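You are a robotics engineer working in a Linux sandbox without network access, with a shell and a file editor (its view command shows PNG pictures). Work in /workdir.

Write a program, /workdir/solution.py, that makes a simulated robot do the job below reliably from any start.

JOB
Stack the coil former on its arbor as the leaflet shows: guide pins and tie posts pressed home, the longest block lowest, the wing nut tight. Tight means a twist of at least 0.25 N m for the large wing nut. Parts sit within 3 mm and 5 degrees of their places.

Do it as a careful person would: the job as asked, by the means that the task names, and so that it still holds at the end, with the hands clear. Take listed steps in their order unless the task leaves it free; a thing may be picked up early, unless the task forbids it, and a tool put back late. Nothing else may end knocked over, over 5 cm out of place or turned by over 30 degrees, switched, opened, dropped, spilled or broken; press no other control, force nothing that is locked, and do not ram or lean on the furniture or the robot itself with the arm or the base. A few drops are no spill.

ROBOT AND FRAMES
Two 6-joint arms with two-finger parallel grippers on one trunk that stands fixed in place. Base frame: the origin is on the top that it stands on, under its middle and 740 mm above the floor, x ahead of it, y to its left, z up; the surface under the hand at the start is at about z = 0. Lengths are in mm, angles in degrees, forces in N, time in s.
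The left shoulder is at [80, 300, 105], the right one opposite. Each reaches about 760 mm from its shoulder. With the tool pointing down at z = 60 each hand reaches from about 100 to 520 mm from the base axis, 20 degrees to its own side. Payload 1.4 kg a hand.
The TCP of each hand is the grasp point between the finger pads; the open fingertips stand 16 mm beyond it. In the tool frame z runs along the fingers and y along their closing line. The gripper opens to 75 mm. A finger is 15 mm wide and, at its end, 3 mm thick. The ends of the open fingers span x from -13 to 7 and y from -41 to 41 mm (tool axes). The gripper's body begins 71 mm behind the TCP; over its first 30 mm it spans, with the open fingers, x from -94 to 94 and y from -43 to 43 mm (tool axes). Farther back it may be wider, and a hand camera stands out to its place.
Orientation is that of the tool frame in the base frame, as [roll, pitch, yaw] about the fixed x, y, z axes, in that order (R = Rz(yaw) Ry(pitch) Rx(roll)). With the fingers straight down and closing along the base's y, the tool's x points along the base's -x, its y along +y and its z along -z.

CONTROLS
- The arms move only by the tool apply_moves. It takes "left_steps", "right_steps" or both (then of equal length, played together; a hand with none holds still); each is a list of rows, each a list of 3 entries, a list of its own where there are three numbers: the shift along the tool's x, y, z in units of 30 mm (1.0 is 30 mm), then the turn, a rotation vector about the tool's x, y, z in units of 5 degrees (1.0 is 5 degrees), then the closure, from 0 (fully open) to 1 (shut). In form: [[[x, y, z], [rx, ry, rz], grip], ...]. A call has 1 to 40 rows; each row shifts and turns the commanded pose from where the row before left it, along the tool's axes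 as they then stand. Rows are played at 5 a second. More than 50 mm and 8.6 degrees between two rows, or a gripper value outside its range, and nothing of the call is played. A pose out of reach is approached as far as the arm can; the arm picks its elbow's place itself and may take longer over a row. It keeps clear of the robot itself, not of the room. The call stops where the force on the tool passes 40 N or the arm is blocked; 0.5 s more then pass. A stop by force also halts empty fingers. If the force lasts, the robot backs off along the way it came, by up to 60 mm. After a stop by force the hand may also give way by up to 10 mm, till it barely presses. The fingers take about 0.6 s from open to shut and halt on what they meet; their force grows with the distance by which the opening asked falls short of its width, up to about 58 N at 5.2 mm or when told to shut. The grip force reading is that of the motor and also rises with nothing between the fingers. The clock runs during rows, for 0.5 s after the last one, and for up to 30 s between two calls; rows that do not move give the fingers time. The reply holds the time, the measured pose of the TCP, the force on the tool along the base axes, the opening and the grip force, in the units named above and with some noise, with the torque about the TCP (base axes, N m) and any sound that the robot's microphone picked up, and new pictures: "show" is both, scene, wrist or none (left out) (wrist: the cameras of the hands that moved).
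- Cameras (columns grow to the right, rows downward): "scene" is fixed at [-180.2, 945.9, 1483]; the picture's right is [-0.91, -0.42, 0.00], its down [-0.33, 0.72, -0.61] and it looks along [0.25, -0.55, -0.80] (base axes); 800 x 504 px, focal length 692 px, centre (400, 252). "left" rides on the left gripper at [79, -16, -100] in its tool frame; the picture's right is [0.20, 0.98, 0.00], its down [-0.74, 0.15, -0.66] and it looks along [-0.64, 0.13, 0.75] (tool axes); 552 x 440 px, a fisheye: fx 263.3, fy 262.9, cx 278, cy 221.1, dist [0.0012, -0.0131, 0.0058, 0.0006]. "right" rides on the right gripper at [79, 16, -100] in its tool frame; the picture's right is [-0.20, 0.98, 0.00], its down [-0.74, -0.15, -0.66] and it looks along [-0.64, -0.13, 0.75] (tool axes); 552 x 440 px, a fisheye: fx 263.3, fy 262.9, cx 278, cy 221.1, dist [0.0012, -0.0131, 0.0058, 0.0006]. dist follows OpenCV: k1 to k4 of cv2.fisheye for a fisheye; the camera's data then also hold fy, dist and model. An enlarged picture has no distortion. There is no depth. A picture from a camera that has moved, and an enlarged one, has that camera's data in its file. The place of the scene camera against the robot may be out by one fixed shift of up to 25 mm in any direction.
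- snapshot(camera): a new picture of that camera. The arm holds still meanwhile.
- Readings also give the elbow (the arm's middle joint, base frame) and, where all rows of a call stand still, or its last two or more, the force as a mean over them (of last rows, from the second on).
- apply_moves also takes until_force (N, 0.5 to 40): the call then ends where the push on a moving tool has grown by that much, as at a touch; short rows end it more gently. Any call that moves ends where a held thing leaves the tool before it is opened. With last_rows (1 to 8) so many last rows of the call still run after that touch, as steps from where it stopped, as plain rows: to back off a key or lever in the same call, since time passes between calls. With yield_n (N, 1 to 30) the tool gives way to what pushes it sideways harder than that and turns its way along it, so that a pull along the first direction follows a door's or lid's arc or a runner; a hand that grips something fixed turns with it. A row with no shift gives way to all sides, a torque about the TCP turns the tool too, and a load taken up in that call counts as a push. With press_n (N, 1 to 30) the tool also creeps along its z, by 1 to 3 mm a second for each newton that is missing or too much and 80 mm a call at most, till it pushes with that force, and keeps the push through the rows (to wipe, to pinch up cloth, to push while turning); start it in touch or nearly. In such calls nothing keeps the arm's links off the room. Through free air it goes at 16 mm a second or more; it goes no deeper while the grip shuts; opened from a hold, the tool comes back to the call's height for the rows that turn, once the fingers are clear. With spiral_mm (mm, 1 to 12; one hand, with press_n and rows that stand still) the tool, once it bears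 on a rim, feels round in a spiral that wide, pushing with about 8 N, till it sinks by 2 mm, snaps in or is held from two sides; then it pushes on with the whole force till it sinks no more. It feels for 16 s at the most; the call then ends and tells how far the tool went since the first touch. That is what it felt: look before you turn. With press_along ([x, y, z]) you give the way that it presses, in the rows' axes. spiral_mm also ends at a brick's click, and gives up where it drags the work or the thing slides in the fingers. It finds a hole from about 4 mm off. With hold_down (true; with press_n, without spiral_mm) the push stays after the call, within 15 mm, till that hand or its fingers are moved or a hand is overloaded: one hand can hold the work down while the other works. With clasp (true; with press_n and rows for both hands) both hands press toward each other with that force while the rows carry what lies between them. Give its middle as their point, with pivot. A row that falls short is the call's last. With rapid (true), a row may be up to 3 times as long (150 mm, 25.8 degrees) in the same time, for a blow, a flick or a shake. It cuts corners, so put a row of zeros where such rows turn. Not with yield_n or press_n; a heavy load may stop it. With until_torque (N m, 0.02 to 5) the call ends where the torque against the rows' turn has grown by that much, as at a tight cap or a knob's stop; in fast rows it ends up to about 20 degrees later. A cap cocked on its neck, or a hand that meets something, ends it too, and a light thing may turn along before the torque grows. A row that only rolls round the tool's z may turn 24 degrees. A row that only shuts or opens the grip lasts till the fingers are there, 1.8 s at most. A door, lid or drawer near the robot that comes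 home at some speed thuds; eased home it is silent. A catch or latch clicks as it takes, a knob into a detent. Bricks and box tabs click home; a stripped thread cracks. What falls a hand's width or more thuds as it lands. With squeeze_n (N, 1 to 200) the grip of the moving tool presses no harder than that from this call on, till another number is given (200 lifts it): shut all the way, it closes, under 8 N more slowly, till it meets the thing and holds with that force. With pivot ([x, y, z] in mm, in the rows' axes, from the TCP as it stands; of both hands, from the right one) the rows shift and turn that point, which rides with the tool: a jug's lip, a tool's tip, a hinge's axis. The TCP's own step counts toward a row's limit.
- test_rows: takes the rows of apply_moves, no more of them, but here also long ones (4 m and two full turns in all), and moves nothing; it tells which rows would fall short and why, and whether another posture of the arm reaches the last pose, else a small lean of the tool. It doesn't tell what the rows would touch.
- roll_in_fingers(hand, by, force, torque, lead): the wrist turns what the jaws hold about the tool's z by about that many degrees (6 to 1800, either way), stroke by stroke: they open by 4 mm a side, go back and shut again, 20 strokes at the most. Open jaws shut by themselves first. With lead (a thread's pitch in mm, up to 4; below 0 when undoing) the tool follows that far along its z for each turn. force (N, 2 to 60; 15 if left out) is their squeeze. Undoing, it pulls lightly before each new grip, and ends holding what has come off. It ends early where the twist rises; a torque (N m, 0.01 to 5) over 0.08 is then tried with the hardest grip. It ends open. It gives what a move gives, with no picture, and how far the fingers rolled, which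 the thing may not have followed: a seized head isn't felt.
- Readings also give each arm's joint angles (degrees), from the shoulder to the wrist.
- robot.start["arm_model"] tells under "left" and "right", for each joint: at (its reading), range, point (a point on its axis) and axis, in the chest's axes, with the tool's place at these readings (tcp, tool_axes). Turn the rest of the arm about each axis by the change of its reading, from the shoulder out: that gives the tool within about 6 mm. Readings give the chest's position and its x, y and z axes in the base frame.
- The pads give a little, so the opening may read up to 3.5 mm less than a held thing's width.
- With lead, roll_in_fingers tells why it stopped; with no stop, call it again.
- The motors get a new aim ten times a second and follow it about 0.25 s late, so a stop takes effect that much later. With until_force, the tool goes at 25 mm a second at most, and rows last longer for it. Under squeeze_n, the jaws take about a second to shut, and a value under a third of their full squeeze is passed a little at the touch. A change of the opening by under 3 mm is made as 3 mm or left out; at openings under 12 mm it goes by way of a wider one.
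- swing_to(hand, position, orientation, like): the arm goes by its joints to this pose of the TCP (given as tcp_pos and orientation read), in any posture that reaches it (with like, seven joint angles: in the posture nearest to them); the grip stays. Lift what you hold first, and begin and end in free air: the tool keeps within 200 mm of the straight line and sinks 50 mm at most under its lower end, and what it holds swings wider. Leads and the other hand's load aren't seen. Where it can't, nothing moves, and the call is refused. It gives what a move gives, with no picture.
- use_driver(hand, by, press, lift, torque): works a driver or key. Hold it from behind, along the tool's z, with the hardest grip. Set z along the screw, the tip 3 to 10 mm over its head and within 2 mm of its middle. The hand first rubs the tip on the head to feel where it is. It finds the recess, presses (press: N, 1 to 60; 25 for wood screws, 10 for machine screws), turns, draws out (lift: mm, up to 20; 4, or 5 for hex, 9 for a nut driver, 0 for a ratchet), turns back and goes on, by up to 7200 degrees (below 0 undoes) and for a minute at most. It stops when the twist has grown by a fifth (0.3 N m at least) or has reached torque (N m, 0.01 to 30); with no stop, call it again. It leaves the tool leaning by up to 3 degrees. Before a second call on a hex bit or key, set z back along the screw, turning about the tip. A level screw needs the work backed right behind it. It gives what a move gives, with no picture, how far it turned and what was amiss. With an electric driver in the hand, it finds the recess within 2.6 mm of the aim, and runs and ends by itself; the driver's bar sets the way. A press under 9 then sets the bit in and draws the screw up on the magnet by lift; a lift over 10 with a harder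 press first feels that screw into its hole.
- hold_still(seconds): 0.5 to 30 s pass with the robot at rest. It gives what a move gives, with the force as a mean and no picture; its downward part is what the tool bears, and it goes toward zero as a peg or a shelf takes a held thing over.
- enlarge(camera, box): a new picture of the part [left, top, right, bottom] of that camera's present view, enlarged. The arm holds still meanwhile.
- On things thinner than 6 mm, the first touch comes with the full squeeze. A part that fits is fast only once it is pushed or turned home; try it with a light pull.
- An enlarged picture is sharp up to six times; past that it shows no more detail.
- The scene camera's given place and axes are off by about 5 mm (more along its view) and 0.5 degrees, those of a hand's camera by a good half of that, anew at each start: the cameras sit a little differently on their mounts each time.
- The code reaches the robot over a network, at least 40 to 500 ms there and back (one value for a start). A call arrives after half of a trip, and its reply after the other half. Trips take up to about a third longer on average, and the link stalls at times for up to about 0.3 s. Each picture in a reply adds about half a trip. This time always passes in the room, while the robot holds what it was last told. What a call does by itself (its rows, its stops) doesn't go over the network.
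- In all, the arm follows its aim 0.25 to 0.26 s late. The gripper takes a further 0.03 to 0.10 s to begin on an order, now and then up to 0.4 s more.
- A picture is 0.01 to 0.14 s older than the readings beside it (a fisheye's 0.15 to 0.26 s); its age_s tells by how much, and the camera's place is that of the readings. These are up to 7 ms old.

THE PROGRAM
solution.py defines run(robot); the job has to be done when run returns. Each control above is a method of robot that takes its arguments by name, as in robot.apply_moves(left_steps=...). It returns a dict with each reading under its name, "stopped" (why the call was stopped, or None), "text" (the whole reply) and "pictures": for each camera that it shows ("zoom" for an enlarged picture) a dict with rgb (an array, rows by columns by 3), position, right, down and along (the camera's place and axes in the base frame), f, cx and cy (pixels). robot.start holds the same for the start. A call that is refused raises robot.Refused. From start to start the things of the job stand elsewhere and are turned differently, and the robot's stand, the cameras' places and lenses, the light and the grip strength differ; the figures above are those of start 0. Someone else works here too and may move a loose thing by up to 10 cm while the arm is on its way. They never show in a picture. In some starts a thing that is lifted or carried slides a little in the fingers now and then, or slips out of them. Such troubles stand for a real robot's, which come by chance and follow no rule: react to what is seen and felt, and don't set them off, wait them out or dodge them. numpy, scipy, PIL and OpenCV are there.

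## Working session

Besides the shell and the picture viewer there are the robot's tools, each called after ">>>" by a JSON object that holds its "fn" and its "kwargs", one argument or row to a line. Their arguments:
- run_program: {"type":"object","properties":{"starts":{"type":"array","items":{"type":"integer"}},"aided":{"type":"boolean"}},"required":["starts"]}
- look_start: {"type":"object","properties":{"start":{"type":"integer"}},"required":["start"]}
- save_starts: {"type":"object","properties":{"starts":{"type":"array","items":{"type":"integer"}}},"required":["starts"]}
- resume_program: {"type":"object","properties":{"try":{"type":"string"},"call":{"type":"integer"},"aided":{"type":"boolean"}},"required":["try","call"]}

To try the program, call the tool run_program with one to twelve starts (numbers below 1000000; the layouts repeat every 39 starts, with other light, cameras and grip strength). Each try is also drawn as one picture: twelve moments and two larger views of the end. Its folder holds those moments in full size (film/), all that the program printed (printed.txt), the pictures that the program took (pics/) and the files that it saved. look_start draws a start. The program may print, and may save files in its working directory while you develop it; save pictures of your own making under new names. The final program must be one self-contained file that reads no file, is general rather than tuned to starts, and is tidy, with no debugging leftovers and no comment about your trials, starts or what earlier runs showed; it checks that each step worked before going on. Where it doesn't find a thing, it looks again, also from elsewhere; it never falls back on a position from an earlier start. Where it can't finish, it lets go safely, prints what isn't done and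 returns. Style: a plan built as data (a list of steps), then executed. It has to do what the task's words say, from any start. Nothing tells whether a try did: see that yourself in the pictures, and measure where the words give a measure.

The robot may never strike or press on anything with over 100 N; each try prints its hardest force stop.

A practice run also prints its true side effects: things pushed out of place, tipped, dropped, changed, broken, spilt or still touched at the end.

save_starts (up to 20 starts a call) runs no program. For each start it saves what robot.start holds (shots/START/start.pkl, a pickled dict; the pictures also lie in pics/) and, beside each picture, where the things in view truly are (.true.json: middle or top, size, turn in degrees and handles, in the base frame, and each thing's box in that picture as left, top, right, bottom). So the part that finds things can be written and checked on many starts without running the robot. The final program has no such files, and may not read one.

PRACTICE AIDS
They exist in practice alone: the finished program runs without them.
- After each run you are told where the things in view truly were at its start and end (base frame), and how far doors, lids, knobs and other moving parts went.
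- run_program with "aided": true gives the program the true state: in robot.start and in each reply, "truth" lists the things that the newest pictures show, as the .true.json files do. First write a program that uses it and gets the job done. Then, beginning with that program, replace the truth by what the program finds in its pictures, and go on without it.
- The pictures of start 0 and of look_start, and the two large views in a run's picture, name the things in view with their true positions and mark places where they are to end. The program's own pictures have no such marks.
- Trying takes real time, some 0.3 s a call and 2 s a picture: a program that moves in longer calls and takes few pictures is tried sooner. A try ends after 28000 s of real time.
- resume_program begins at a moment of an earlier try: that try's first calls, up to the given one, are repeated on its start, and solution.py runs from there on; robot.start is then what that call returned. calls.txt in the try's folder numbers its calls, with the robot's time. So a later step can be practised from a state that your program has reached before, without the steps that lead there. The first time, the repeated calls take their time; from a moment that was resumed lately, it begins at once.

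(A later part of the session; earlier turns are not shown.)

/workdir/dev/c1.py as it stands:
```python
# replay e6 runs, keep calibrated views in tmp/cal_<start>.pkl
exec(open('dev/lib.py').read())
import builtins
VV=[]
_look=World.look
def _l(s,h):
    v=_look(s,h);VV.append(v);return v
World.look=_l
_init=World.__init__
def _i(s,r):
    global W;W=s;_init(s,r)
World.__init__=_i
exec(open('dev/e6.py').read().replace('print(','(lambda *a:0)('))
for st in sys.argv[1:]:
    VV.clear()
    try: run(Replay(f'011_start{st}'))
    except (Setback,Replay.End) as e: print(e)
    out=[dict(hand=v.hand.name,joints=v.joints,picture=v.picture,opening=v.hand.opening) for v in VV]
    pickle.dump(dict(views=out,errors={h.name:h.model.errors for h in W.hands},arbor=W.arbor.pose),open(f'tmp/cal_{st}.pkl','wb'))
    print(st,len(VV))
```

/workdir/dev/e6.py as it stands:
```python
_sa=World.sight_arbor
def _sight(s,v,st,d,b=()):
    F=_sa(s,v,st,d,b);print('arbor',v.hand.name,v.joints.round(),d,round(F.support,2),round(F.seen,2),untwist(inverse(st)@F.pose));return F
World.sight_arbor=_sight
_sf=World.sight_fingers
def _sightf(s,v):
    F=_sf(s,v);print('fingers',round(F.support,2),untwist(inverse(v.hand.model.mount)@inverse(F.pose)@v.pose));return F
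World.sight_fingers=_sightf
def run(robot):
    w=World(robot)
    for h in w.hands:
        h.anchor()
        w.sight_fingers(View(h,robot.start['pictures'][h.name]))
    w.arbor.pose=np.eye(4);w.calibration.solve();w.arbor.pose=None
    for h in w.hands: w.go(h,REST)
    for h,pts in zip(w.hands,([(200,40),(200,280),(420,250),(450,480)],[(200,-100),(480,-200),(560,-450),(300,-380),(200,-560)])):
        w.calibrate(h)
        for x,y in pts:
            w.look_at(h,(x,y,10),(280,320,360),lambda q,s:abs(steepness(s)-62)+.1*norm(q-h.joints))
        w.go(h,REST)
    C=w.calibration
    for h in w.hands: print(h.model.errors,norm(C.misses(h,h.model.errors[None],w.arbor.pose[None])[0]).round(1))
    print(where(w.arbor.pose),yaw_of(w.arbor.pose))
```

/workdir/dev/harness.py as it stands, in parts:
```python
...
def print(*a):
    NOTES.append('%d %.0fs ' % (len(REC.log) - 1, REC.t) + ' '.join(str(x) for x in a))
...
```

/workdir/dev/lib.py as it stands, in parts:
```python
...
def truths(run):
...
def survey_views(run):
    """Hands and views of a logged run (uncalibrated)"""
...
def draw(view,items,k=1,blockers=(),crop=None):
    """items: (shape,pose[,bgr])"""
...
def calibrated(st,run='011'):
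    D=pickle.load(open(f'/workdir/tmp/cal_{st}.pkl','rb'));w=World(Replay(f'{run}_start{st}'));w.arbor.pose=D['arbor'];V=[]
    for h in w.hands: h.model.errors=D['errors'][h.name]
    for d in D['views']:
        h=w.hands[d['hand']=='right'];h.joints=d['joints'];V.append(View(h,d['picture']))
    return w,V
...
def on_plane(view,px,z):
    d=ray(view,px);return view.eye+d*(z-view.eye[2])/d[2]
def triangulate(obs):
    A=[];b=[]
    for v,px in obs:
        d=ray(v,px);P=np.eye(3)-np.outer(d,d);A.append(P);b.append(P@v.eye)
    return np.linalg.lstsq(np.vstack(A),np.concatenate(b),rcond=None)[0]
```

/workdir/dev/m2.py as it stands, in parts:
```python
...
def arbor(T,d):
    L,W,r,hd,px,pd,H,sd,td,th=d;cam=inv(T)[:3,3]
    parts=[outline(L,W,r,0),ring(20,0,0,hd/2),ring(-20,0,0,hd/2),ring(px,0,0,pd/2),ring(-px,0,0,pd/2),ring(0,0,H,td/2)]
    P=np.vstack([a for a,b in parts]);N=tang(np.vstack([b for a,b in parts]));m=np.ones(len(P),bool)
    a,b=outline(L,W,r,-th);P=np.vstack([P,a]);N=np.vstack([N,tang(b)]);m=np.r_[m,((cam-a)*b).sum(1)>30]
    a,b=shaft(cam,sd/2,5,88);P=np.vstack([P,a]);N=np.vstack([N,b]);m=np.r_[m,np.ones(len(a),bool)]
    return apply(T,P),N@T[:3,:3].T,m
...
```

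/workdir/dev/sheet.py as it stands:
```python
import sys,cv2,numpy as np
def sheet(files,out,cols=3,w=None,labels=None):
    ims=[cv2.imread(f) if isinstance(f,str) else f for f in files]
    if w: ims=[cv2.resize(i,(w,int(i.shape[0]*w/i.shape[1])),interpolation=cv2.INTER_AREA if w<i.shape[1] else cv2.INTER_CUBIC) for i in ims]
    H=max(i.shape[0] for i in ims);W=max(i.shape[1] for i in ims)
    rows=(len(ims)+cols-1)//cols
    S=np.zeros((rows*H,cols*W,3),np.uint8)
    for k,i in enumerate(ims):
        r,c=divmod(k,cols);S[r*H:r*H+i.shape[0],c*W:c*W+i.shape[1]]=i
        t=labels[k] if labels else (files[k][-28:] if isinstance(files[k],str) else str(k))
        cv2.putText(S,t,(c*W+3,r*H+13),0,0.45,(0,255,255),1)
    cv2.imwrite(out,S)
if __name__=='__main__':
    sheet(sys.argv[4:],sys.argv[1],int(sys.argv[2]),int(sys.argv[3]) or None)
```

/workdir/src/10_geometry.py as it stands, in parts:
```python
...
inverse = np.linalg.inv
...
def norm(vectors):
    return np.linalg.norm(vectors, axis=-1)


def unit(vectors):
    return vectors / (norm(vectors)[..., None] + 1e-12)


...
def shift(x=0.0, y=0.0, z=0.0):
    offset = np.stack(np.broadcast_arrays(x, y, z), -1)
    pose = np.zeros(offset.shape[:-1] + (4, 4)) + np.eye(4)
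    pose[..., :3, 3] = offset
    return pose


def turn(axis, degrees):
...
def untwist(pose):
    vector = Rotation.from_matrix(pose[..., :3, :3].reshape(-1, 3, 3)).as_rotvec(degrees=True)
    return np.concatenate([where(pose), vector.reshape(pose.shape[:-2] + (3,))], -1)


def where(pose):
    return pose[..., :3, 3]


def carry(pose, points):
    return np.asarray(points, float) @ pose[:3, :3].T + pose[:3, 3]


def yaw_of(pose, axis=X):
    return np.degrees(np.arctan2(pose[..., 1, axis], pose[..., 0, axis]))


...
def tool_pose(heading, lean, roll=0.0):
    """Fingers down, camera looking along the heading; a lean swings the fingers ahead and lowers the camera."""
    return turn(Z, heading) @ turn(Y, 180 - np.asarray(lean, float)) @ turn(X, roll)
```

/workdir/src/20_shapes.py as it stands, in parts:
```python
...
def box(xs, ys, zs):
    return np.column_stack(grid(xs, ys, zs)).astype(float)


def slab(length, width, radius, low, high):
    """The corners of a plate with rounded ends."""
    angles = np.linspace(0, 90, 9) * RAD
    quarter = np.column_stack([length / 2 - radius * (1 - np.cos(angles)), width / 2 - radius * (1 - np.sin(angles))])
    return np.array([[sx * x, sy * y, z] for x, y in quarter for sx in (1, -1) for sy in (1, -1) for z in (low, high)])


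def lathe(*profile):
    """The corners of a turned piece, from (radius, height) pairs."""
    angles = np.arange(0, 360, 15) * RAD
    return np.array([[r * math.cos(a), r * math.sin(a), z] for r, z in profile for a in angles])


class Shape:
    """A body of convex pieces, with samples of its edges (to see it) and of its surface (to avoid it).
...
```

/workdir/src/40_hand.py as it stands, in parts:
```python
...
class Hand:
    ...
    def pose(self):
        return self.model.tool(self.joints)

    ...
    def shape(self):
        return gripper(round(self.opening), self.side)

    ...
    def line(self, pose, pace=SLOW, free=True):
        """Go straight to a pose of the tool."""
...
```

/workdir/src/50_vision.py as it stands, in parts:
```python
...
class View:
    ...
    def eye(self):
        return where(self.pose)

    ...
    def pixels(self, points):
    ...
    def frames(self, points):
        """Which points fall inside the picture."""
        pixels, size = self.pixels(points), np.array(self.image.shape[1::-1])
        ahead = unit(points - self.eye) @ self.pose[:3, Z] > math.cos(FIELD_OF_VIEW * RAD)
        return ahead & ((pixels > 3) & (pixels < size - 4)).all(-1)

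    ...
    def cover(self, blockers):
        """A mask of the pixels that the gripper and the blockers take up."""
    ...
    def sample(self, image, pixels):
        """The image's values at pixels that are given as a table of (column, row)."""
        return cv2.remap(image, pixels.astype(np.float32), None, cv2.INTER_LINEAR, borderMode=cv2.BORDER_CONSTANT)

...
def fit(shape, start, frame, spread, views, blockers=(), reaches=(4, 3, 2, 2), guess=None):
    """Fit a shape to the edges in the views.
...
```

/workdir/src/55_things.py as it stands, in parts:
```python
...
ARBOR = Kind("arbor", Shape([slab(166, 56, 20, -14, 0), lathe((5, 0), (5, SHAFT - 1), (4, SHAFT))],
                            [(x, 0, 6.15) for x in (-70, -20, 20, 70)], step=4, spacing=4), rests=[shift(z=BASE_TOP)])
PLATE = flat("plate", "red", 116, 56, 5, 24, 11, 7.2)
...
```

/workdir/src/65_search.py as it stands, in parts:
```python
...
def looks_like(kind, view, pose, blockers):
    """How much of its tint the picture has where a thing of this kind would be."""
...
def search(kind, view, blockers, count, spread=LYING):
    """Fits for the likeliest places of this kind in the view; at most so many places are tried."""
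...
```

View /workdir/tmp/s.png

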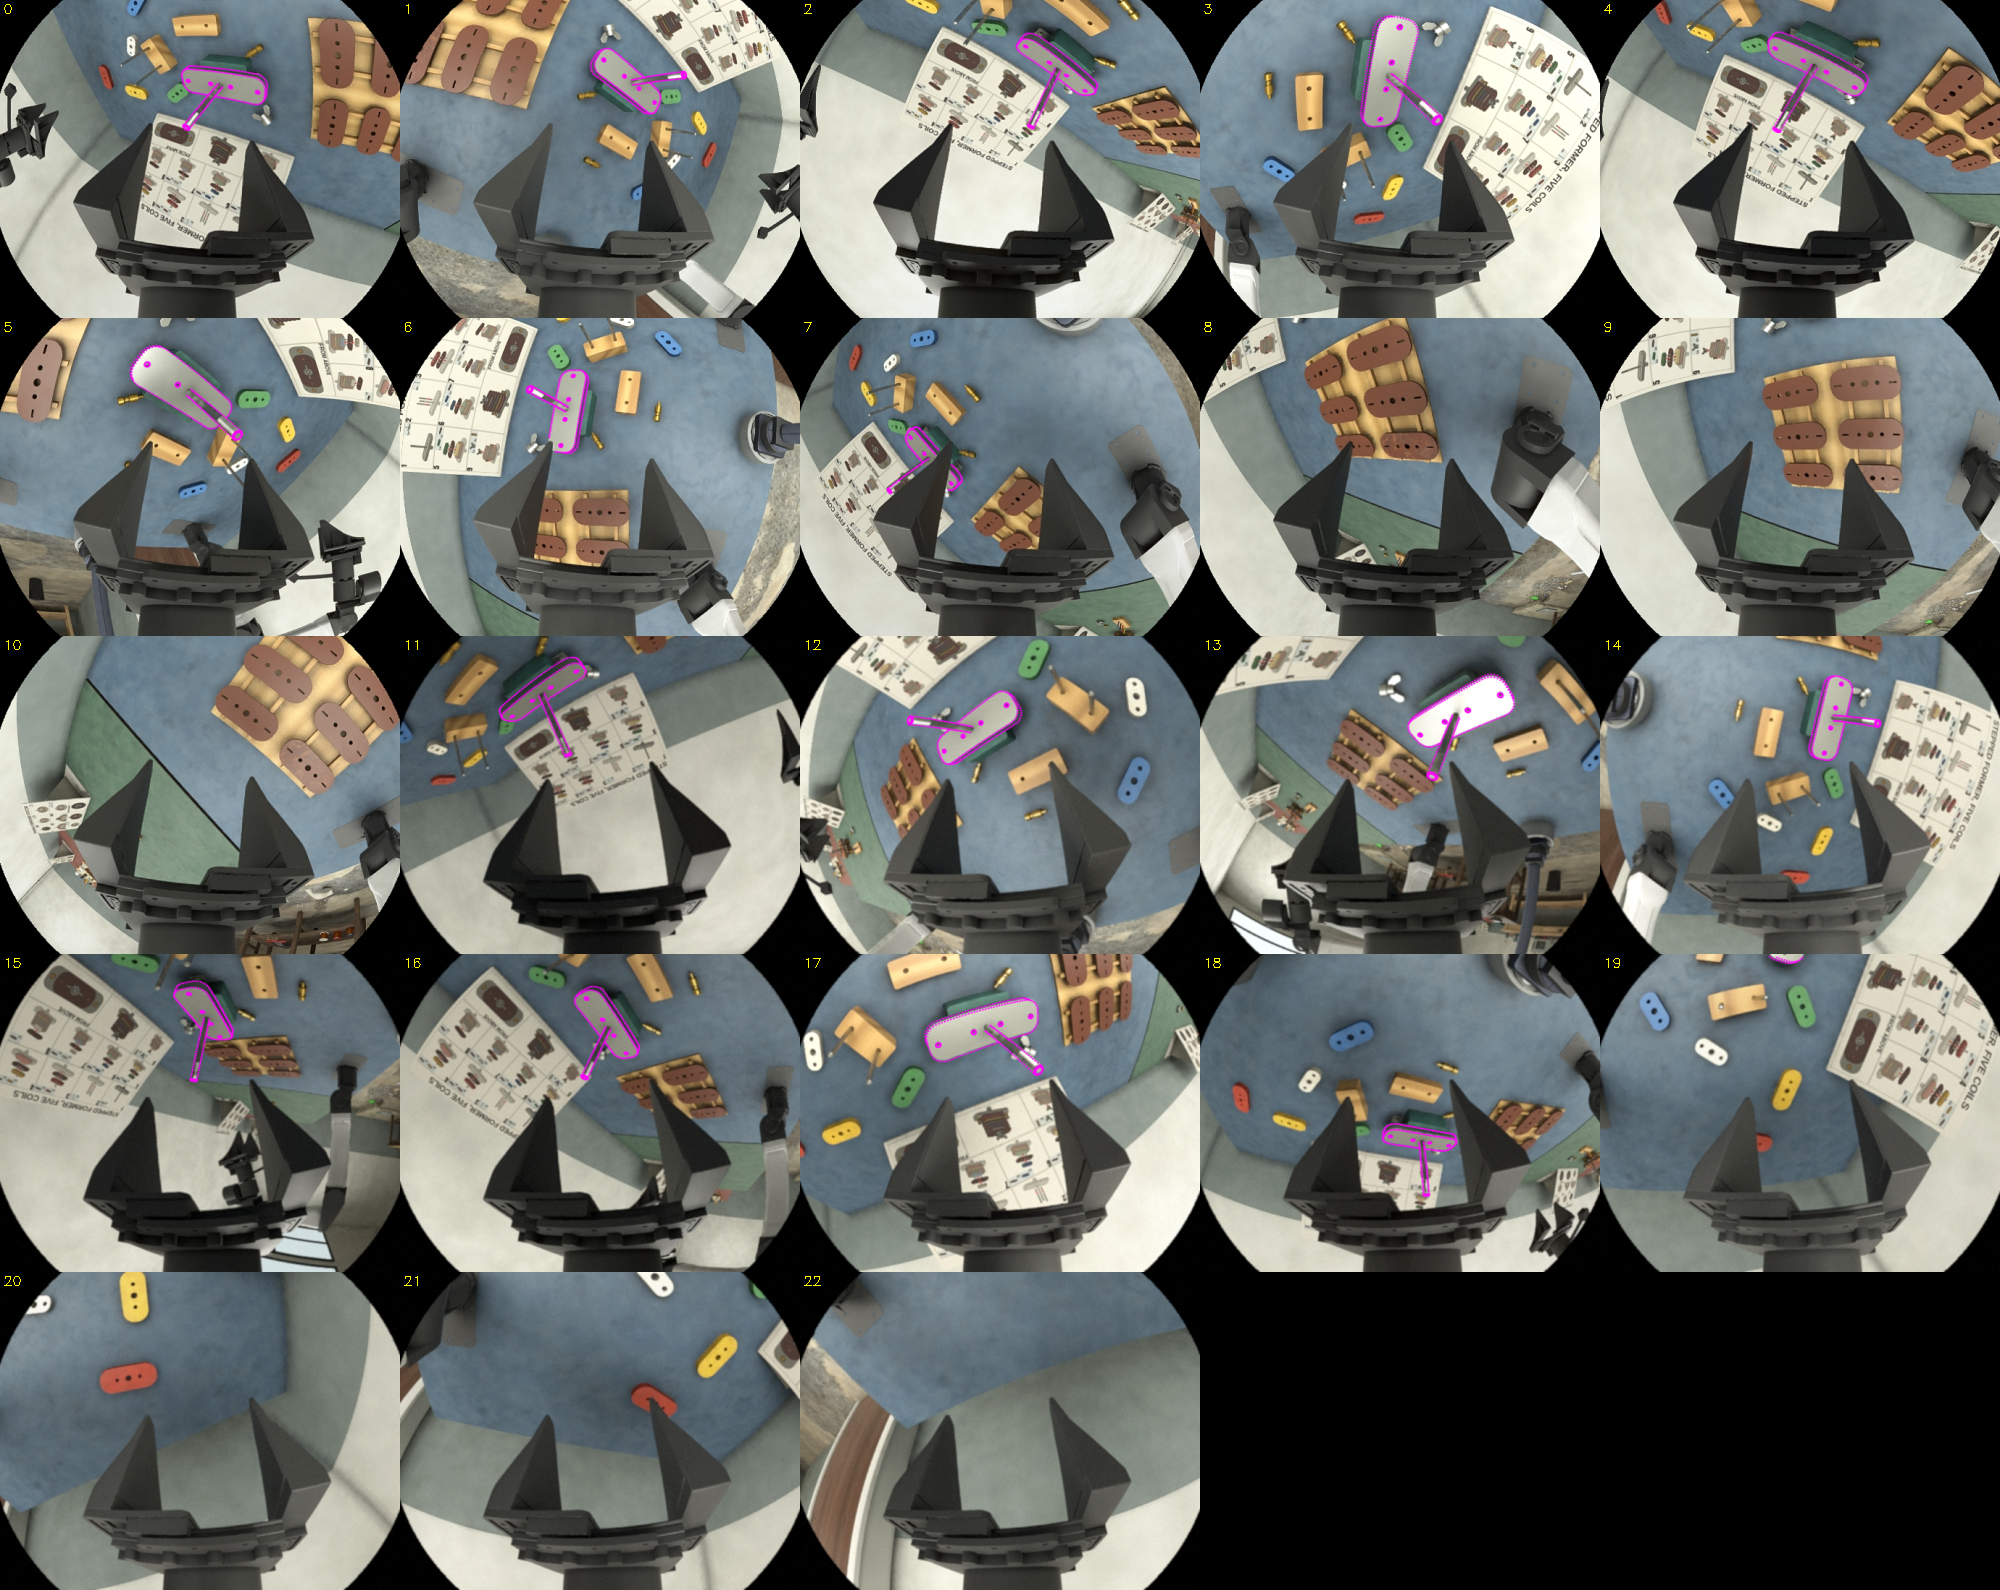

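```bash
cd /workdir; cat > tmp/a.py <<'E'
exec(open('dev/lib.py').read())
w,V=calibrated(129)
def P(i,x,y): return V[i],((x-400*(i%5))*552/400,(y-318*(i//5))*552/400)
print('arbor',where(w.arbor.pose))
print('bottom right',triangulate([P(2,943,28),P(4,1722,56),P(0,152,114),P(6,537,322)]))
print('bottom left',triangulate([P(2,1068,105),P(4,1864,124),P(0,295,154),P(6,502,476),P(11,635,673)]))
print('top right',triangulate([P(2,903,103),P(4,1697,130),P(11,547,808)]))
print('top left',triangulate([P(2,1015,168),P(4,1815,203),P(11,667,765),P(6,402,471)]))
for i,x,y in[(20,288,1382),(20,30,1510),(20,268,1275),(21,715,1460),(21,437,1415),(22,908,1425),(22,1185,1327),(22,812,1340),(10,87,678),(10,210,820),(19,1895,1172)]: print(i,on_plane(*P(i,x,y),0))
E
python3 tmp/a.py; python3 - <<'E'
import json,glob,numpy as np
names={}
for f in glob.glob('/workdir/shots/*/pics/*.true.json'):
    for t in json.load(open(f))['things']: names.setdefault(t['name'],{})[(f.split('/')[3],tuple(np.round(t.get('centre',t.get('middle',[0])))))]=t
for n,d in names.items():
    c=np.array([t['centre'] for t in d.values()]);print(n,len(d),c.min(0),c.max(0));
print(list(names['pin block'].values())[0])
E
```

```text
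arbor [394.17   7.24  44.  ]
bottom right [ 540.59 -243.94   19.38]
bottom left [587.16 170.28  -3.79]
top right [ 671.43 -259.45  212.15]
top left [695.94 152.35 240.62]
20 [ 795.08 -587.78    0.  ]
20 [  -1.92 -611.77    0.  ]
20 [ 750.6  -305.02    0.  ]
21 [ 745.58 -575.62    0.  ]
21 [ -44.62 -598.52    0.  ]
22 [ -50.2  -602.95    0.  ]
22 [ 537.03 -612.16    0.  ]
22 [ -62.49 -326.2    -0.  ]
10 [788.34 622.88   0.  ]
10 [274.04 641.29   0.  ]
19 [1264.84 -745.46    0.  ]
cheek plate 228 [181.  36.  17.] [504. 569.  17.]
red former block 38 [ 110. -602.    6.] [638. -78.   6.]
yellow former block 38 [ 121. -609.    6.] [530. 139.   6.]
green former block 38 [ 131. -545.    6.] [599.  60.   6.]
blue former block 37 [  54. -530.    6.] [649. -69.   6.]
white former block 38 [  55. -460.    6.] [628.  67.   6.]
guide pin 76 [ 291. -346.   59.] [530.  64.  59.]
brass tie post 74 [ 126. -414.    6.] [570. 385.   7.]
large wing nut 38 [  63. -366.   11.] [517. 220.  11.]
ribbed plate rest 1 [346. 266.   7.] [346. 266.   7.]
pin block 2 [ 326. -238.   15.] [ 346. -219.   15.]
{'name': 'pin block', 'centre': [326.0, -219.0, 15.0], 'size': [40.0, 85.0, 30.0], 'yaw': -103.0, 'tilt': 0, 'foot_top_z': [0.0, 30.0]}
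```

```bash
cd /workdir; cat > tmp/a.py <<'E'
exec(open('dev/lib.py').read())
def mosaic(V,cell=3.):
    y,x=np.meshgrid(np.arange(900,-900,-cell),np.arange(950,-150,-cell))
    pts=np.stack([x,y,0*x],-1);out=np.zeros(x.shape+(3,),np.float32);best=np.zeros(x.shape)
    for v in V:
        px=v.pixels(pts);s=unit(v.eye-pts)[...,2]*v.frames(pts)*(v.sample(v.cover([]),px)<.1)
        m=s>best;out[m]=v.sample(v.image,px)[m];best[m]=s[m]
    im=out.clip(0,255).astype(np.uint8)[:,:,::-1].copy()
    for yy in range(-800,900,200): cv2.line(im,(int((900-yy)/cell),0),(int((900-yy)/cell),999),(0,255,255) if yy==0 else (0,0,0),1)
    for xx in range(0,900,200): cv2.line(im,(0,int((950-xx)/cell)),(999,int((950-xx)/cell)),(0,0,0),1)
    return im
ims=[mosaic(calibrated(s)[1]) for s in(130,131)]+[mosaic(survey_views(f'010_start{s}')[1]) for s in(117,118,119,120,121,122,123)]
sheet(ims,'tmp/s.png',3,None,[str(s) for s in(130,131,117,118,119,120,121,122,123)])
E
python3 tmp/a.py
```

```text
(no output)
```

View /workdir/tmp/s.png

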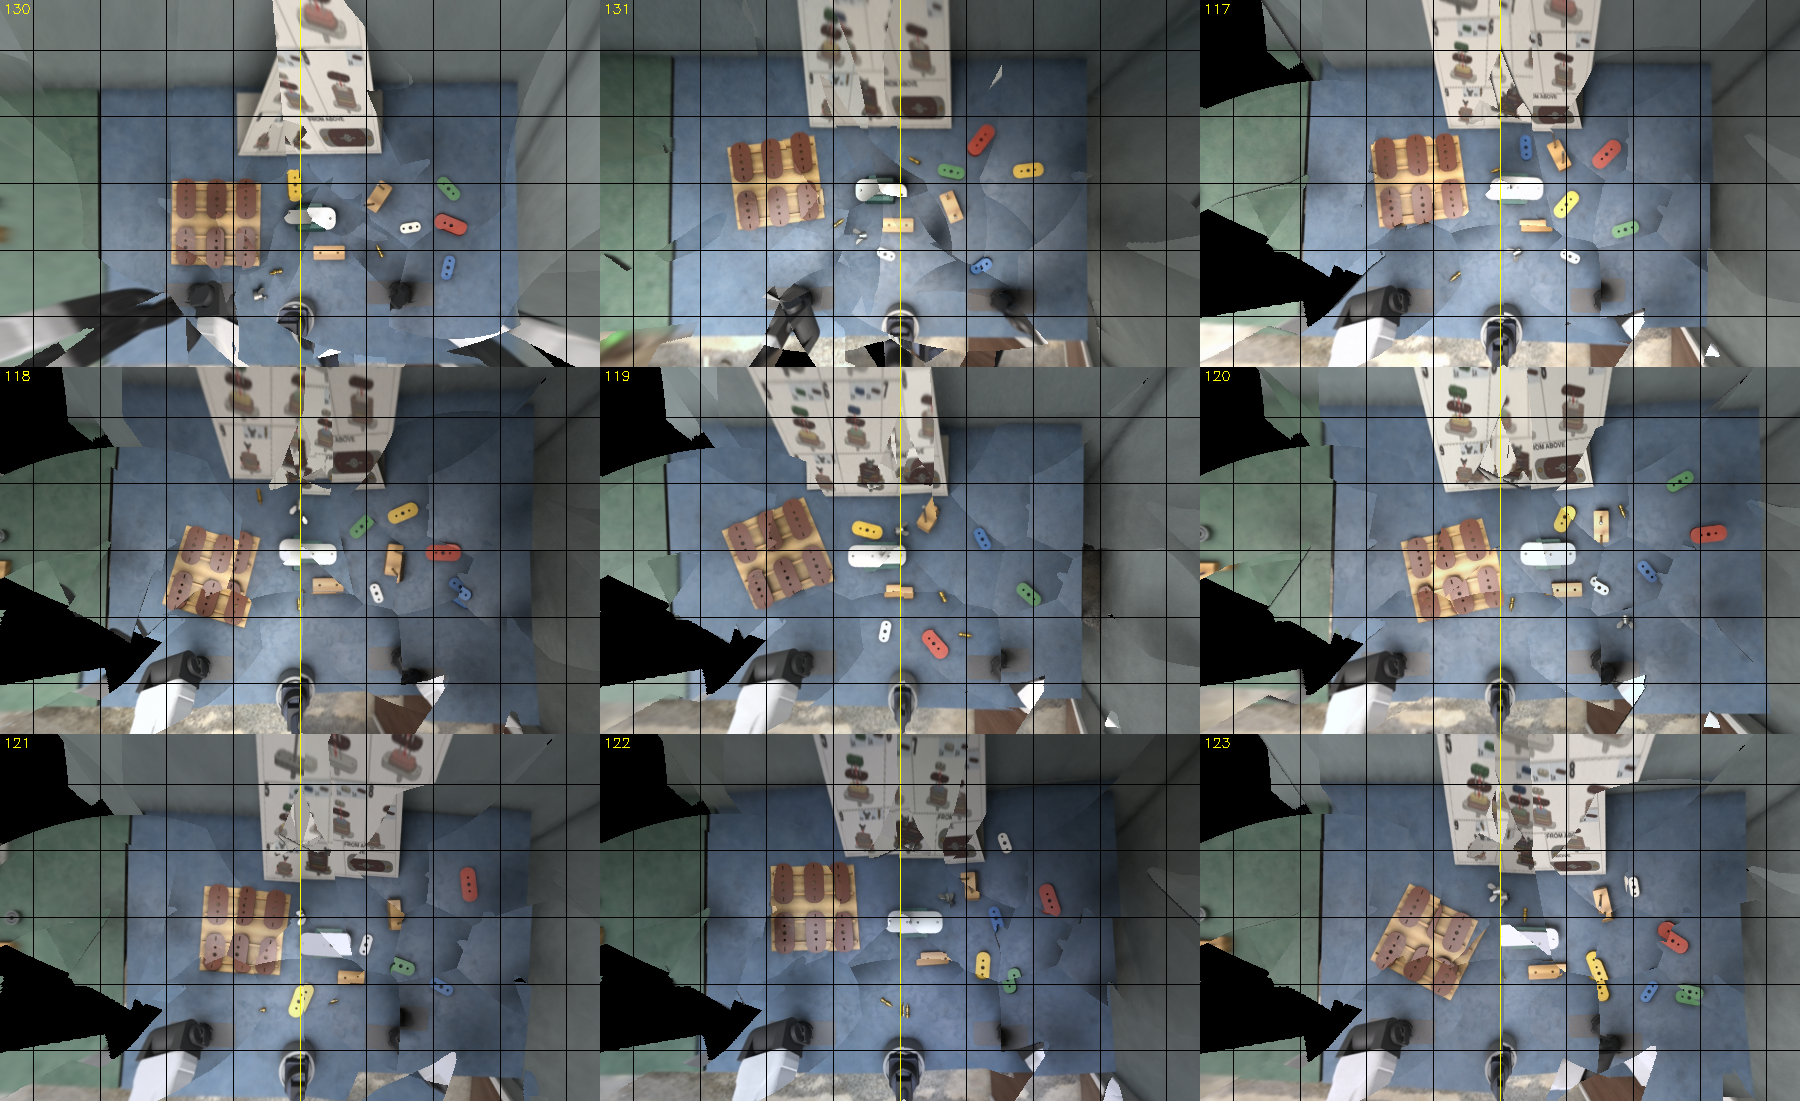

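```bash
cd /workdir; cat > tmp/a.py <<'E'
exec(open('dev/lib.py').read())
w,V=calibrated(129)
B=w.arbor.pose@turn(Z,-90)@shift(z=-44)
# leaflet as a thin leaning slab
L=Shape([box((0,1),(-212,212),(0,280))],step=8)
for st in(129,130,131):
  w,V=calibrated(st);B=w.arbor.pose@turn(Z,-90)@shift(z=-44)
  for H in(260,280,300):
    L=Shape([box((0,1),(-212,212),(0,H))],step=8)
    P=B@shift(187,0,0)@turn(Y,25)
    F=fit(L,P,P,(20,20,20,5,5,5),V,[(ARBOR.shape,w.arbor.pose,2)],(12,10,8,6,4,3,2))
    print(st,H,round(F.support,2),untwist(inverse(B)@F.pose))
w,V=calibrated(129);B=w.arbor.pose@turn(Z,-90)@shift(z=-44)
S=Shape([box((-32,32),(-45,45),(0,30))])
c=carry(B,(0,0,20))
ims=[draw(V[i],[(S,B)],3,[(ARBOR.shape,w.arbor.pose,0)],(c,450)) for i in(1,2,3,11,13,18)]
sheet(ims,'tmp/s.png',3)
E
python3 tmp/a.py
```

```text
129 260 0.47 [180.5    1.11  -0.7    0.65  22.03  -3.28]
129 280 0.41 [180.37   0.51  -0.64   0.52  24.28  -3.49]
129 300 0.48 [179.91  -3.15  -0.49   0.75  31.73  -3.51]
130 260 0.56 [192.68  -1.78  -0.43   0.23  30.13   0.39]
130 280 0.57 [192.66  -1.71  -0.43   0.12  30.3    0.33]
130 300 0.59 [192.25  -1.09  -0.13   0.01  31.45   0.11]
131 260 0.66 [193.56   0.08  -1.01  -0.07  29.71   0.07]
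131 280 0.71 [193.5    0.12  -0.95  -0.1   29.78   0.03]
131 300 0.72 [193.26   0.3   -0.79  -0.06  30.85   0.11]
```

View /workdir/tmp/s.png

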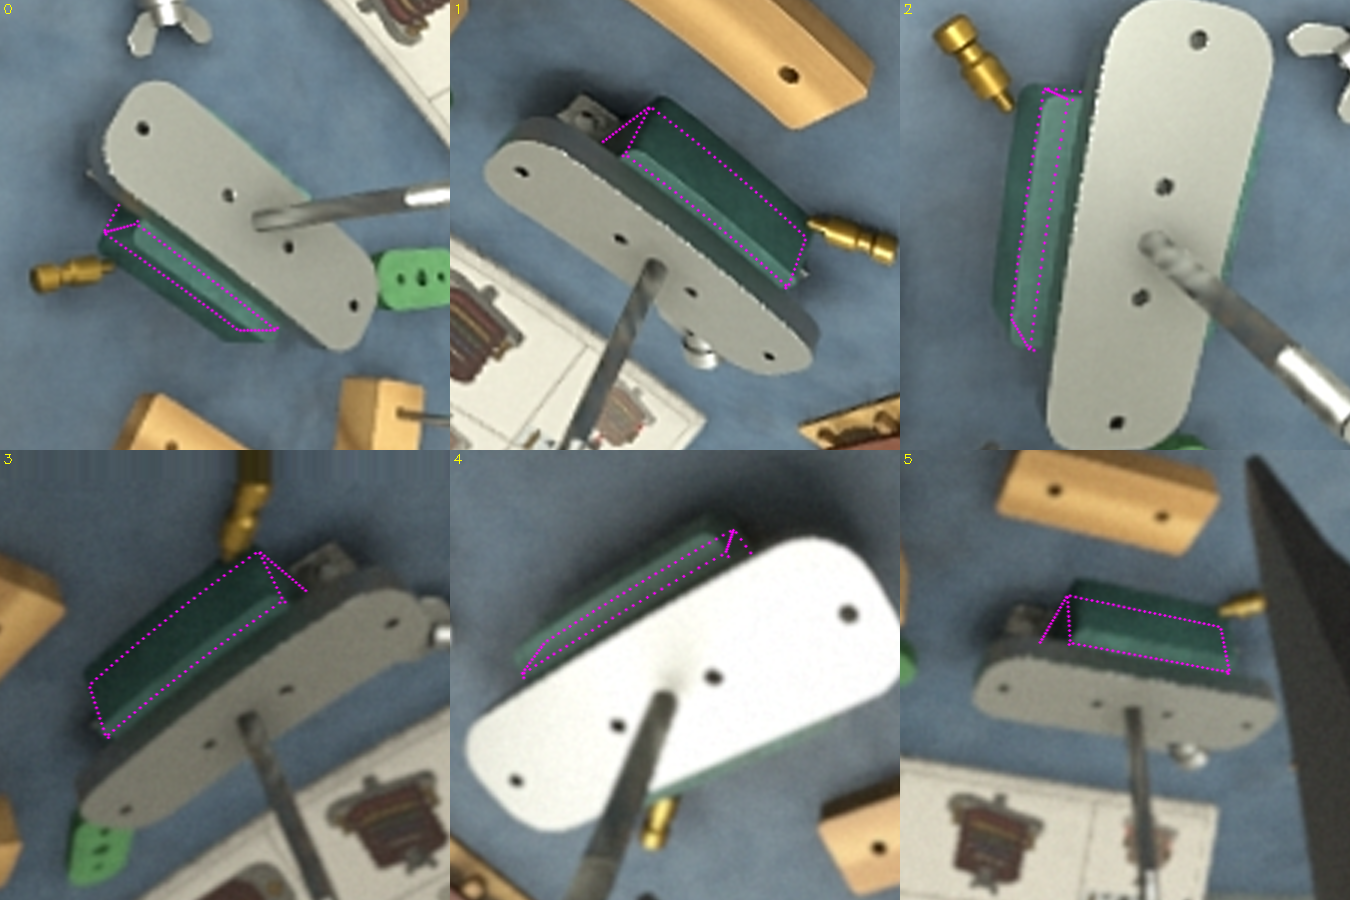

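```bash
cd /workdir; cat > tmp/a.py <<'E'
exec(open('dev/lib.py').read())
w,V=calibrated(129)
fs=[]
for v in V[8:11]:
    for F in search(PLATE,v,[],7):
        if F.support>.6: fs.append(F);print(where(F.pose),yaw_of(F.pose).round(1),round(F.support,2),round(F.seen,2))
c=np.mean([where(F.pose) for F in fs],0);P=shift(350,305,0)@turn(Z,11)
ims=[]
for v,z in((V[9],14),(V[10],14)):
    y,x=np.meshgrid(np.arange(140,-140,-.4),np.arange(140,-140,-.4))
    im=v.sample(v.image,v.pixels(carry(P,np.stack([x,y,0*x+z],-1)))).clip(0,255).astype(np.uint8)[:,:,::-1].copy()
    for k in range(0,701,25): cv2.line(im,(0,k),(8+8*(k%125==100),k),(0,255,255),1);cv2.line(im,(k,0),(k,8),(0,255,255),1)
    ims.append(im)
sheet(ims,'tmp/s.png',2)
E
python3 tmp/a.py
```

```text
[417.73 307.14  11.08] 12.0 0.64 1.0
[289.04 284.79   9.07] 10.9 0.91 1.0
[433.31 223.54  10.12] 11.2 0.61 1.0
[305.45 199.26   7.51] 10.7 0.91 1.0
[273.26 371.03   9.37] 10.9 0.94 1.0
[407.12 394.29   9.63] 11.4 0.87 0.79
[410.51 398.49  10.97] 11.2 0.92 1.0
[426.85 312.75  10.31] 11.5 0.84 1.0
[442.9  227.59   9.41] 11.0 0.88 1.0
[290.73 287.71   8.92] 10.5 0.93 1.0
[307.03 201.58   8.9 ] 10.8 0.95 1.0
[409.08 403.29   8.7 ] 11.1 0.91 1.0
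[425.68 317.85   7.08] 11.3 0.95 1.0
[271.68 376.94   9.22] 11.6 0.86 1.0
[290.66 291.27  11.83] 11.4 0.89 1.0
```

View /workdir/tmp/s.png

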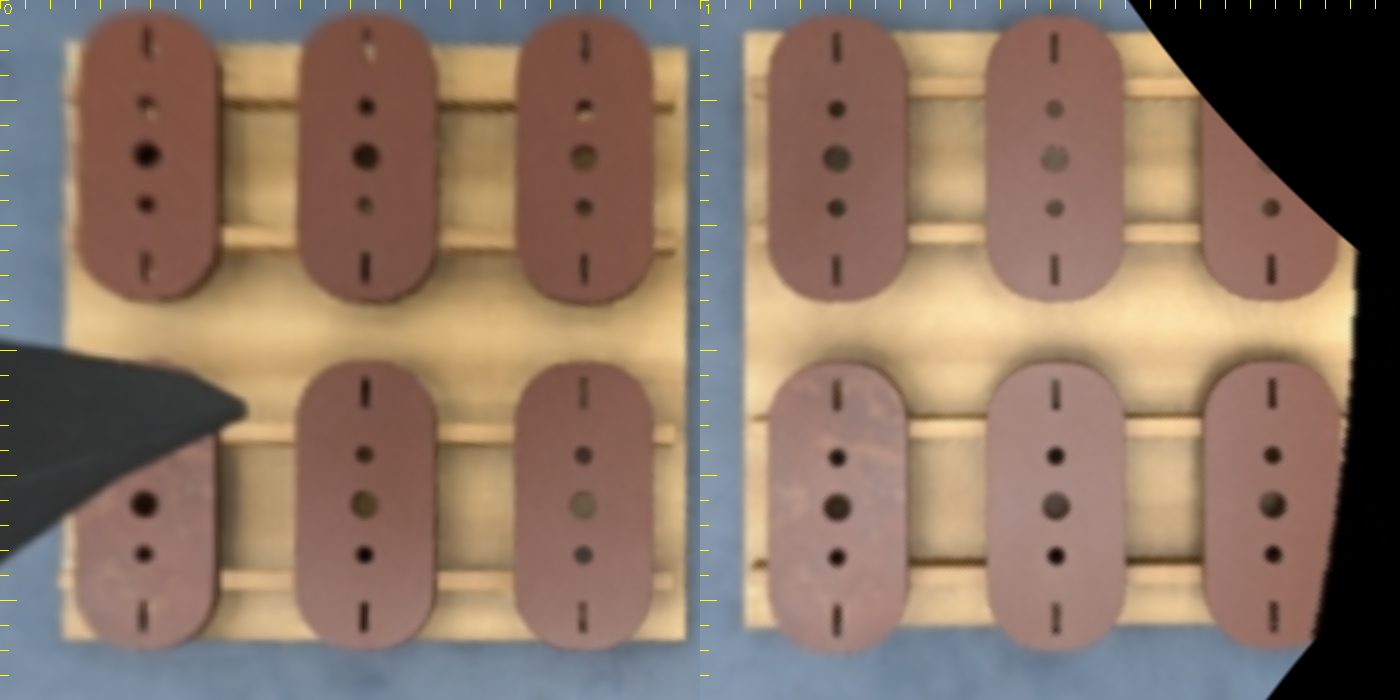

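```bash
cd /workdir
cat > src/55_things.py <<'E'
# ------------------------------------------------------------------------------------------------------ things

TINTS = {       # about 1 on a thing of that colour and 0 on the table, whatever the brightness
    "red": lambda r, g, b: (r - g - np.maximum(g - b, 0)) / (r + g) / 0.12,
    "yellow": lambda r, g, b: (np.minimum(r, g) - b) / (g + b) / 0.15,
    "green": lambda r, g, b: (g - np.maximum(r, b)) / (g + b) / 0.1,
    "blue": lambda r, g, b: ((b - r) / (b + r) - 0.15) / 0.3,
    "grey": lambda r, g, b: 1.3 - np.maximum(abs(b - r), abs(g - r)) / (b + r) / 0.1,
}


@dataclass(eq=False)
class Kind:
    """A sort of thing.  Its frame has z up as it stands in the finished former, and the origin at its foot."""
    name: str
    shape: Shape
    tint: str = "grey"
    rests: list = field(default_factory=lambda: [np.eye(4)])    # how it lies on the table, over the origin
    period: int = 180                   # the turn after which it looks the same as it lies
    width: float = 0.0                  # between the pads
    grips: list = ()                    # poses of the tool in its frame
    spin: int = 180                     # the step in which a grip may go round it


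@dataclass(eq=False)
class Thing:
    kind: Kind
    pose: np.ndarray = None             # None while its place isn't known
    placed: bool = False

    @property
    def middle(self):
        return carry(self.pose, self.kind.shape.middle)


def resting(shape, tilt):
    """The pose in which a shape, tilted so, lies on the table over the origin."""
    middle = carry(tilt, shape.middle)
    return shift(-middle[X], -middle[Y], -carry(tilt, shape.corners)[:, Z].min()) @ tilt


def pinch(lean, depth):
    """A leaning tool whose pads are centred on the origin and reach so far below it."""
    tool = tool_pose(0, lean)
    rim = carry(tool, [(9, 0, -45), (7, 0, 16), (-4, 0, 16), (-26, 0, -13)])
    low = rim[:, Z].argmin()
    ends = [np.interp(rim[low, Z] + depth, side[:, Z], side[:, X]) for side in (rim[low::-1], rim[low:])]
    return shift(-np.mean(ends), 0, -rim[low, Z] - depth) @ tool


def lying_grips(height, depth, tilts):
    """Grips on a turned piece that lies on its side, with the fingers tilted toward its foot."""
    return [shift(z=height) @ turn(Y, -90) @ turn(Z, heading) @ pinch(sign * tilt, depth)
            for tilt in tilts for heading, sign in ((180, 1), (0, -1))]


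def flat(name, tint, size, radius, bores, offsets, depth):
    holes = [(x, z, bores[x != 0]) for x in (-20, 0, 20) for z in (0, size[Z])]
    grips = [shift(x, 0, size[Z] / 2) @ pinch(lean, depth) for x in offsets for lean in range(-40, 51, 10)]
    return Kind(name, Shape([slab(*size[:2], radius, 0, size[Z])], holes), tint, width=size[Y], grips=grips)


def block(colour, tint, length, width):
    reach = (length - width) / 2 - 6
    return flat(colour + " block", tint, (length, width, 12), 0.465 * width, (10.8, 7), (-reach, 0, reach), 3.5)


BASE_TOP, SHAFT = 44.0, 120.0
ARBOR = Kind("arbor", Shape([slab(166, 56, 20, -14, 0), lathe((5, 0), (5, SHAFT - 1), (4, SHAFT))],
                            [(x, 0, 6.15) for x in (-70, -20, 20, 70)], step=4, spacing=4), rests=[shift(z=BASE_TOP)])
PLATE = flat("plate", "red", (116, 56, 5), 24, (11, 7.2), (-15, 0, 15), 6)
PLATE.rests = [shift(z=14), shift()]
RED, YELLOW, GREEN = block("red", "red", 100, 44), block("yellow", "yellow", 90, 40), block("green", "green", 80, 36)
BLUE, WHITE = block("blue", "blue", 70, 32), block("white", "grey", 60, 28)

PIN = Kind("guide pin", Shape([lathe((1.75, 0), (3, 1.25), (3, 106.75), (1.75, 108))], spacing=3), width=6, spin=15)
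PIN.rests = [resting(PIN.shape, turn(Y, 90))]
PIN.grips = [shift(z=height) @ tool_pose(0, lean) @ shift(z=-5) for height in (80, 96) for lean in range(-30, 61, 10)]
PIN.grips += lying_grips(90, 2.5, range(20, 61, 10))

POST = Kind("tie post", Shape([lathe((1.7, 0), (3, 1.3), (3, 10)), lathe((6.5, 10), (6.5, 22), (4.5, 24)),
                               lathe((4.5, 24), (4.5, 29)), lathe((4.5, 29), (6.5, 31), (6.5, 39), (5.5, 40))],
                              step=1.5, spacing=3), "yellow", period=360, width=13, spin=15)
POST.rests = [resting(POST.shape, turn(Y, 90))]
POST.grips = lying_grips(19, 5, range(0, 71, 10))

WING = [(9.5, 14.5), (15, 16), (24.7, 26), (24.7, 34), (22, 36), (15.5, 36), (8, 24)]
NUT = Kind("wing nut", Shape([lathe((12.5, 0), (12.5, 12)), lathe((9.5, 12), (9.5, 24))]
                             + [np.array([[s * r, y, z] for r, z in WING for y in (-2, 2)]) for s in (1, -1)],
                             [(0, 0, 10.5)], step=1.5, spacing=3), period=360, width=25, spin=15)
NUT.rests = [resting(NUT.shape, turn(Y, tilt) @ turn(Z, spin)) for tilt, spin in ((103, 90), (91, 64), (91, 116), (0, 0))]
NUT.grips = lying_grips(4, 6, range(-10, 51, 10))

PIN_BLOCK = Kind("pin block", Shape([box((-42.5, 42.5), (-20, 20), (0, 30))], [(x, 30, 7) for x in (-25, 25)]), "yellow")
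POST_BLOCK = Kind("post block", Shape([box((-45, 45), (-20, 20), (0, 16))], [(x, 16, 7) for x in (-22, 22)]), "yellow")
TRAY = Kind("tray", Shape([box((-122, 122), (-126, 126), (0, 6))]
                          + [box((x - 3, x + 3), (-123, 123), (6, 14)) for x in (-99, -41, 41, 99)], spacing=6))
SOCKET = Kind("socket", Shape([box((-43, 43), (-46, 46), (0, 30)), box((-20, 20), (-70, 70), (0, 8))], spacing=6))
LEAFLET = Kind("leaflet", Shape([box((0, 1), (-212, 212), (0, 297))], step=8, spacing=10))
LEAFLET_PLACE = shift(190) @ turn(Y, 30)                # on the bench, whose origin is under the arbor
BENCH = np.array([(-450, -610), (395, 610)])            # its corners; walls stand beyond it and on its right

LOOSE = {PLATE: 6, PIN_BLOCK: 1, POST_BLOCK: 1, RED: 1, YELLOW: 1, GREEN: 1, BLUE: 1, WHITE: 1, NUT: 1, POST: 2, PIN: 2}


E
cat > tmp/a.py <<'E'
exec(open('dev/lib.py').read())
LY=(6,6,.7,.5,.5,8)
for st in(129,130,131):
    w,V=calibrated(st);B=w.arbor.pose@turn(Z,90-180*(yaw_of(w.arbor.pose)>0))@shift(z=-44);T=truths(f'011_start{st}')
    bl=[(ARBOR.shape,w.arbor.pose,2),(SOCKET.shape,B,2),(LEAFLET.shape,B@LEAFLET_PLACE,10)]
    for kind,name in((PLATE,'cheek plate'),(PIN_BLOCK,'pin block'),(POST_BLOCK,'post block'),(RED,'red former block'),(YELLOW,'yellow former block'),(GREEN,'green former block'),(BLUE,'blue former block'),(WHITE,'white former block'),(NUT,'large wing nut'),(POST,'brass tie post')):
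        t0=time.time();C=[]
        for v in V[::2]:
            for F in search(kind,v,bl,LOOSE[kind]+2,LY):
                if F.support>.3: C.append((carry(F.pose,kind.shape.middle),F.support,F.seen,looks_like(kind,v,F.pose,bl),F.pose))
        tr=[np.array(t['centre']) for t in T.get(name,[])] or [carry(B,(-105,-55,8))]
        d=np.array([min(norm(c[0]-t) for t in tr) for c in C]);S=np.array([c[1:4] for c in C]);ok=d<20
        top=np.argsort(-S[~ok,0])[:2]
        print(st,kind.name,'%.1fs'%(time.time()-t0),'true',ok.sum(),np.percentile(S[ok,0],(10,50,100)) if ok.any() else '','tint',np.percentile(S[ok,2],(0,50)) if ok.any() else '','false',*S[~ok][top])
        for t in tr:
            c=[c for c in C if norm(c[0]-t)<20]
            if c: bl.append((kind.shape,max(c,key=lambda c:c[1])[4],2))
        if kind is PLATE:
            ps=[b[1] for b in bl[3:]];bl.append((TRAY.shape,shift(*np.mean([where(p) for p in ps],0)[:2])@turn(Z,yaw_of(ps[0])),3))
E
python3 tmp/a.py
```

```text
129 plate 4.0s true 28 [0.6  0.79 0.91] tint [0.53 1.03] false [0.53 0.78 0.96] [0.5  0.93 0.98]
129 pin block 2.2s true 6 [0.46 0.77 0.84] tint [0.91 1.25] false [0.62 0.46 1.25] [0.57 1.   0.73]
129 post block 2.2s true 7 [0.54 0.6  0.72] tint [0.45 1.03] false [0.62 0.82 1.05] [0.59 0.38 1.19]
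129 red block 1.5s true 4 [0.47 0.81 0.96] tint [2.22 2.4 ] false [0.47 1.   2.47] [0.35 1.   0.49]
129 yellow block 1.8s true 8 [0.5  0.91 1.  ] tint [1.27 2.33] false [0.39 0.65 1.03] [0.37 0.86 0.81]
129 green block 2.4s true 18 [0.35 0.92 0.99] tint [1.04 1.57] false [0.52 0.44 1.39] [0.44 0.81 1.68]
129 blue block 1.5s true 7 [0.37 0.85 0.98] tint [0.35 0.52] false [0.44 1.   0.59] [0.38 0.74 0.36]
129 white block 2.7s true 5 [0.73 0.84 0.99] tint [0.97 1.03] false [0.45 0.47 0.93] [0.45 1.   1.08]
129 wing nut 15.9s true 5 [0.48 0.57 0.61] tint [0.82 1.02] false [0.5  0.51 0.52] [0.48 1.   1.07]
129 tie post 3.7s true 20 [0.35 0.41 0.7 ] tint [-0.58  0.88] false [ 0.65  0.16 -0.38] [0.35 1.   0.14]
130 plate 3.9s true 29 [0.7  0.82 0.92] tint [0.24 1.07] false [ 0.48  0.97 -0.16] [0.42 0.93 1.94]
130 pin block 2.6s true 3 [0.68 0.69 0.75] tint [0.78 0.79] false [0.73 0.29 0.59] [0.62 1.   0.24]
130 post block 2.4s true 7 [0.44 0.67 0.76] tint [0.63 0.97] false [0.67 0.49 2.45] [0.65 0.38 2.02]
130 red block 1.4s true 2 [0.93 0.94 0.97] tint [2.12 2.3 ] false [0.3  0.79 2.18]
130 yellow block 2.3s true 10 [0.4  0.91 0.99] tint [0.6  2.52] false [0.64 0.35 2.6 ] [0.5  0.49 2.37]
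130 green block 1.6s true 5 [0.37 0.89 1.  ] tint [0.79 1.68] false [0.38 1.   0.71] [ 0.36  0.67 -0.08]
130 blue block 1.1s true 1 [0.9 0.9 0.9] tint [0.36 0.36] false
130 white block 2.5s true 4 [0.91 0.94 0.96] tint [0.82 0.89] false [0.43 0.67 1.1 ] [0.42 0.73 0.68]
130 wing nut 15.6s true 4 [0.55 0.59 0.59] tint [0.79 0.82] false [0.47 0.52 0.8 ] [0.46 1.   1.02]
130 tie post 3.5s true 16 [0.34 0.55 0.68] tint [0.26 0.78] false [0.54 1.   0.46] [0.51 0.5  0.87]
131 plate 3.4s true 19 [0.53 0.76 0.89] tint [0.28 1.13] false [ 0.5   1.   -0.17] [0.48 1.   0.  ]
131 pin block 2.4s true 6 [0.36 0.47 0.59] tint [0.45 0.59] false [0.86 1.   1.31] [0.84 1.   1.38]
131 post block 2.1s true 0  tint  false [0.64 0.81 0.4 ] [0.59 0.93 0.39]
131 red block 1.5s true 5 [0.67 0.88 0.98] tint [2.55 2.55] false [0.36 1.   2.1 ]
131 yellow block 2.2s true 2 [0.92 0.93 0.93] tint [1.39 2.04] false [0.44 0.91 1.28] [0.43 1.   1.38]
131 green block 2.1s true 11 [0.31 0.96 0.98] tint [0.22 1.76] false [ 0.45  1.   -0.35] [0.41 1.   0.47]
131 blue block 1.2s true 3 [0.49 0.97 0.97] tint [0.49 0.53] false [0.38 1.   0.44] [0.3  1.   0.33]
131 white block 2.6s true 3 [0.9  0.93 0.94] tint [0.91 0.96] false [0.4  1.   1.03] [0.33 1.   1.2 ]
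131 wing nut 17.1s true 6 [0.61 0.64 0.68] tint [0.78 0.95] false [0.53 0.38 0.2 ] [0.47 1.   1.04]
131 tie post 4.0s true 16 [0.36 0.47 0.62] tint [0.46 0.8 ] false [0.88 0.23 1.49] [0.79 0.19 1.62]
```

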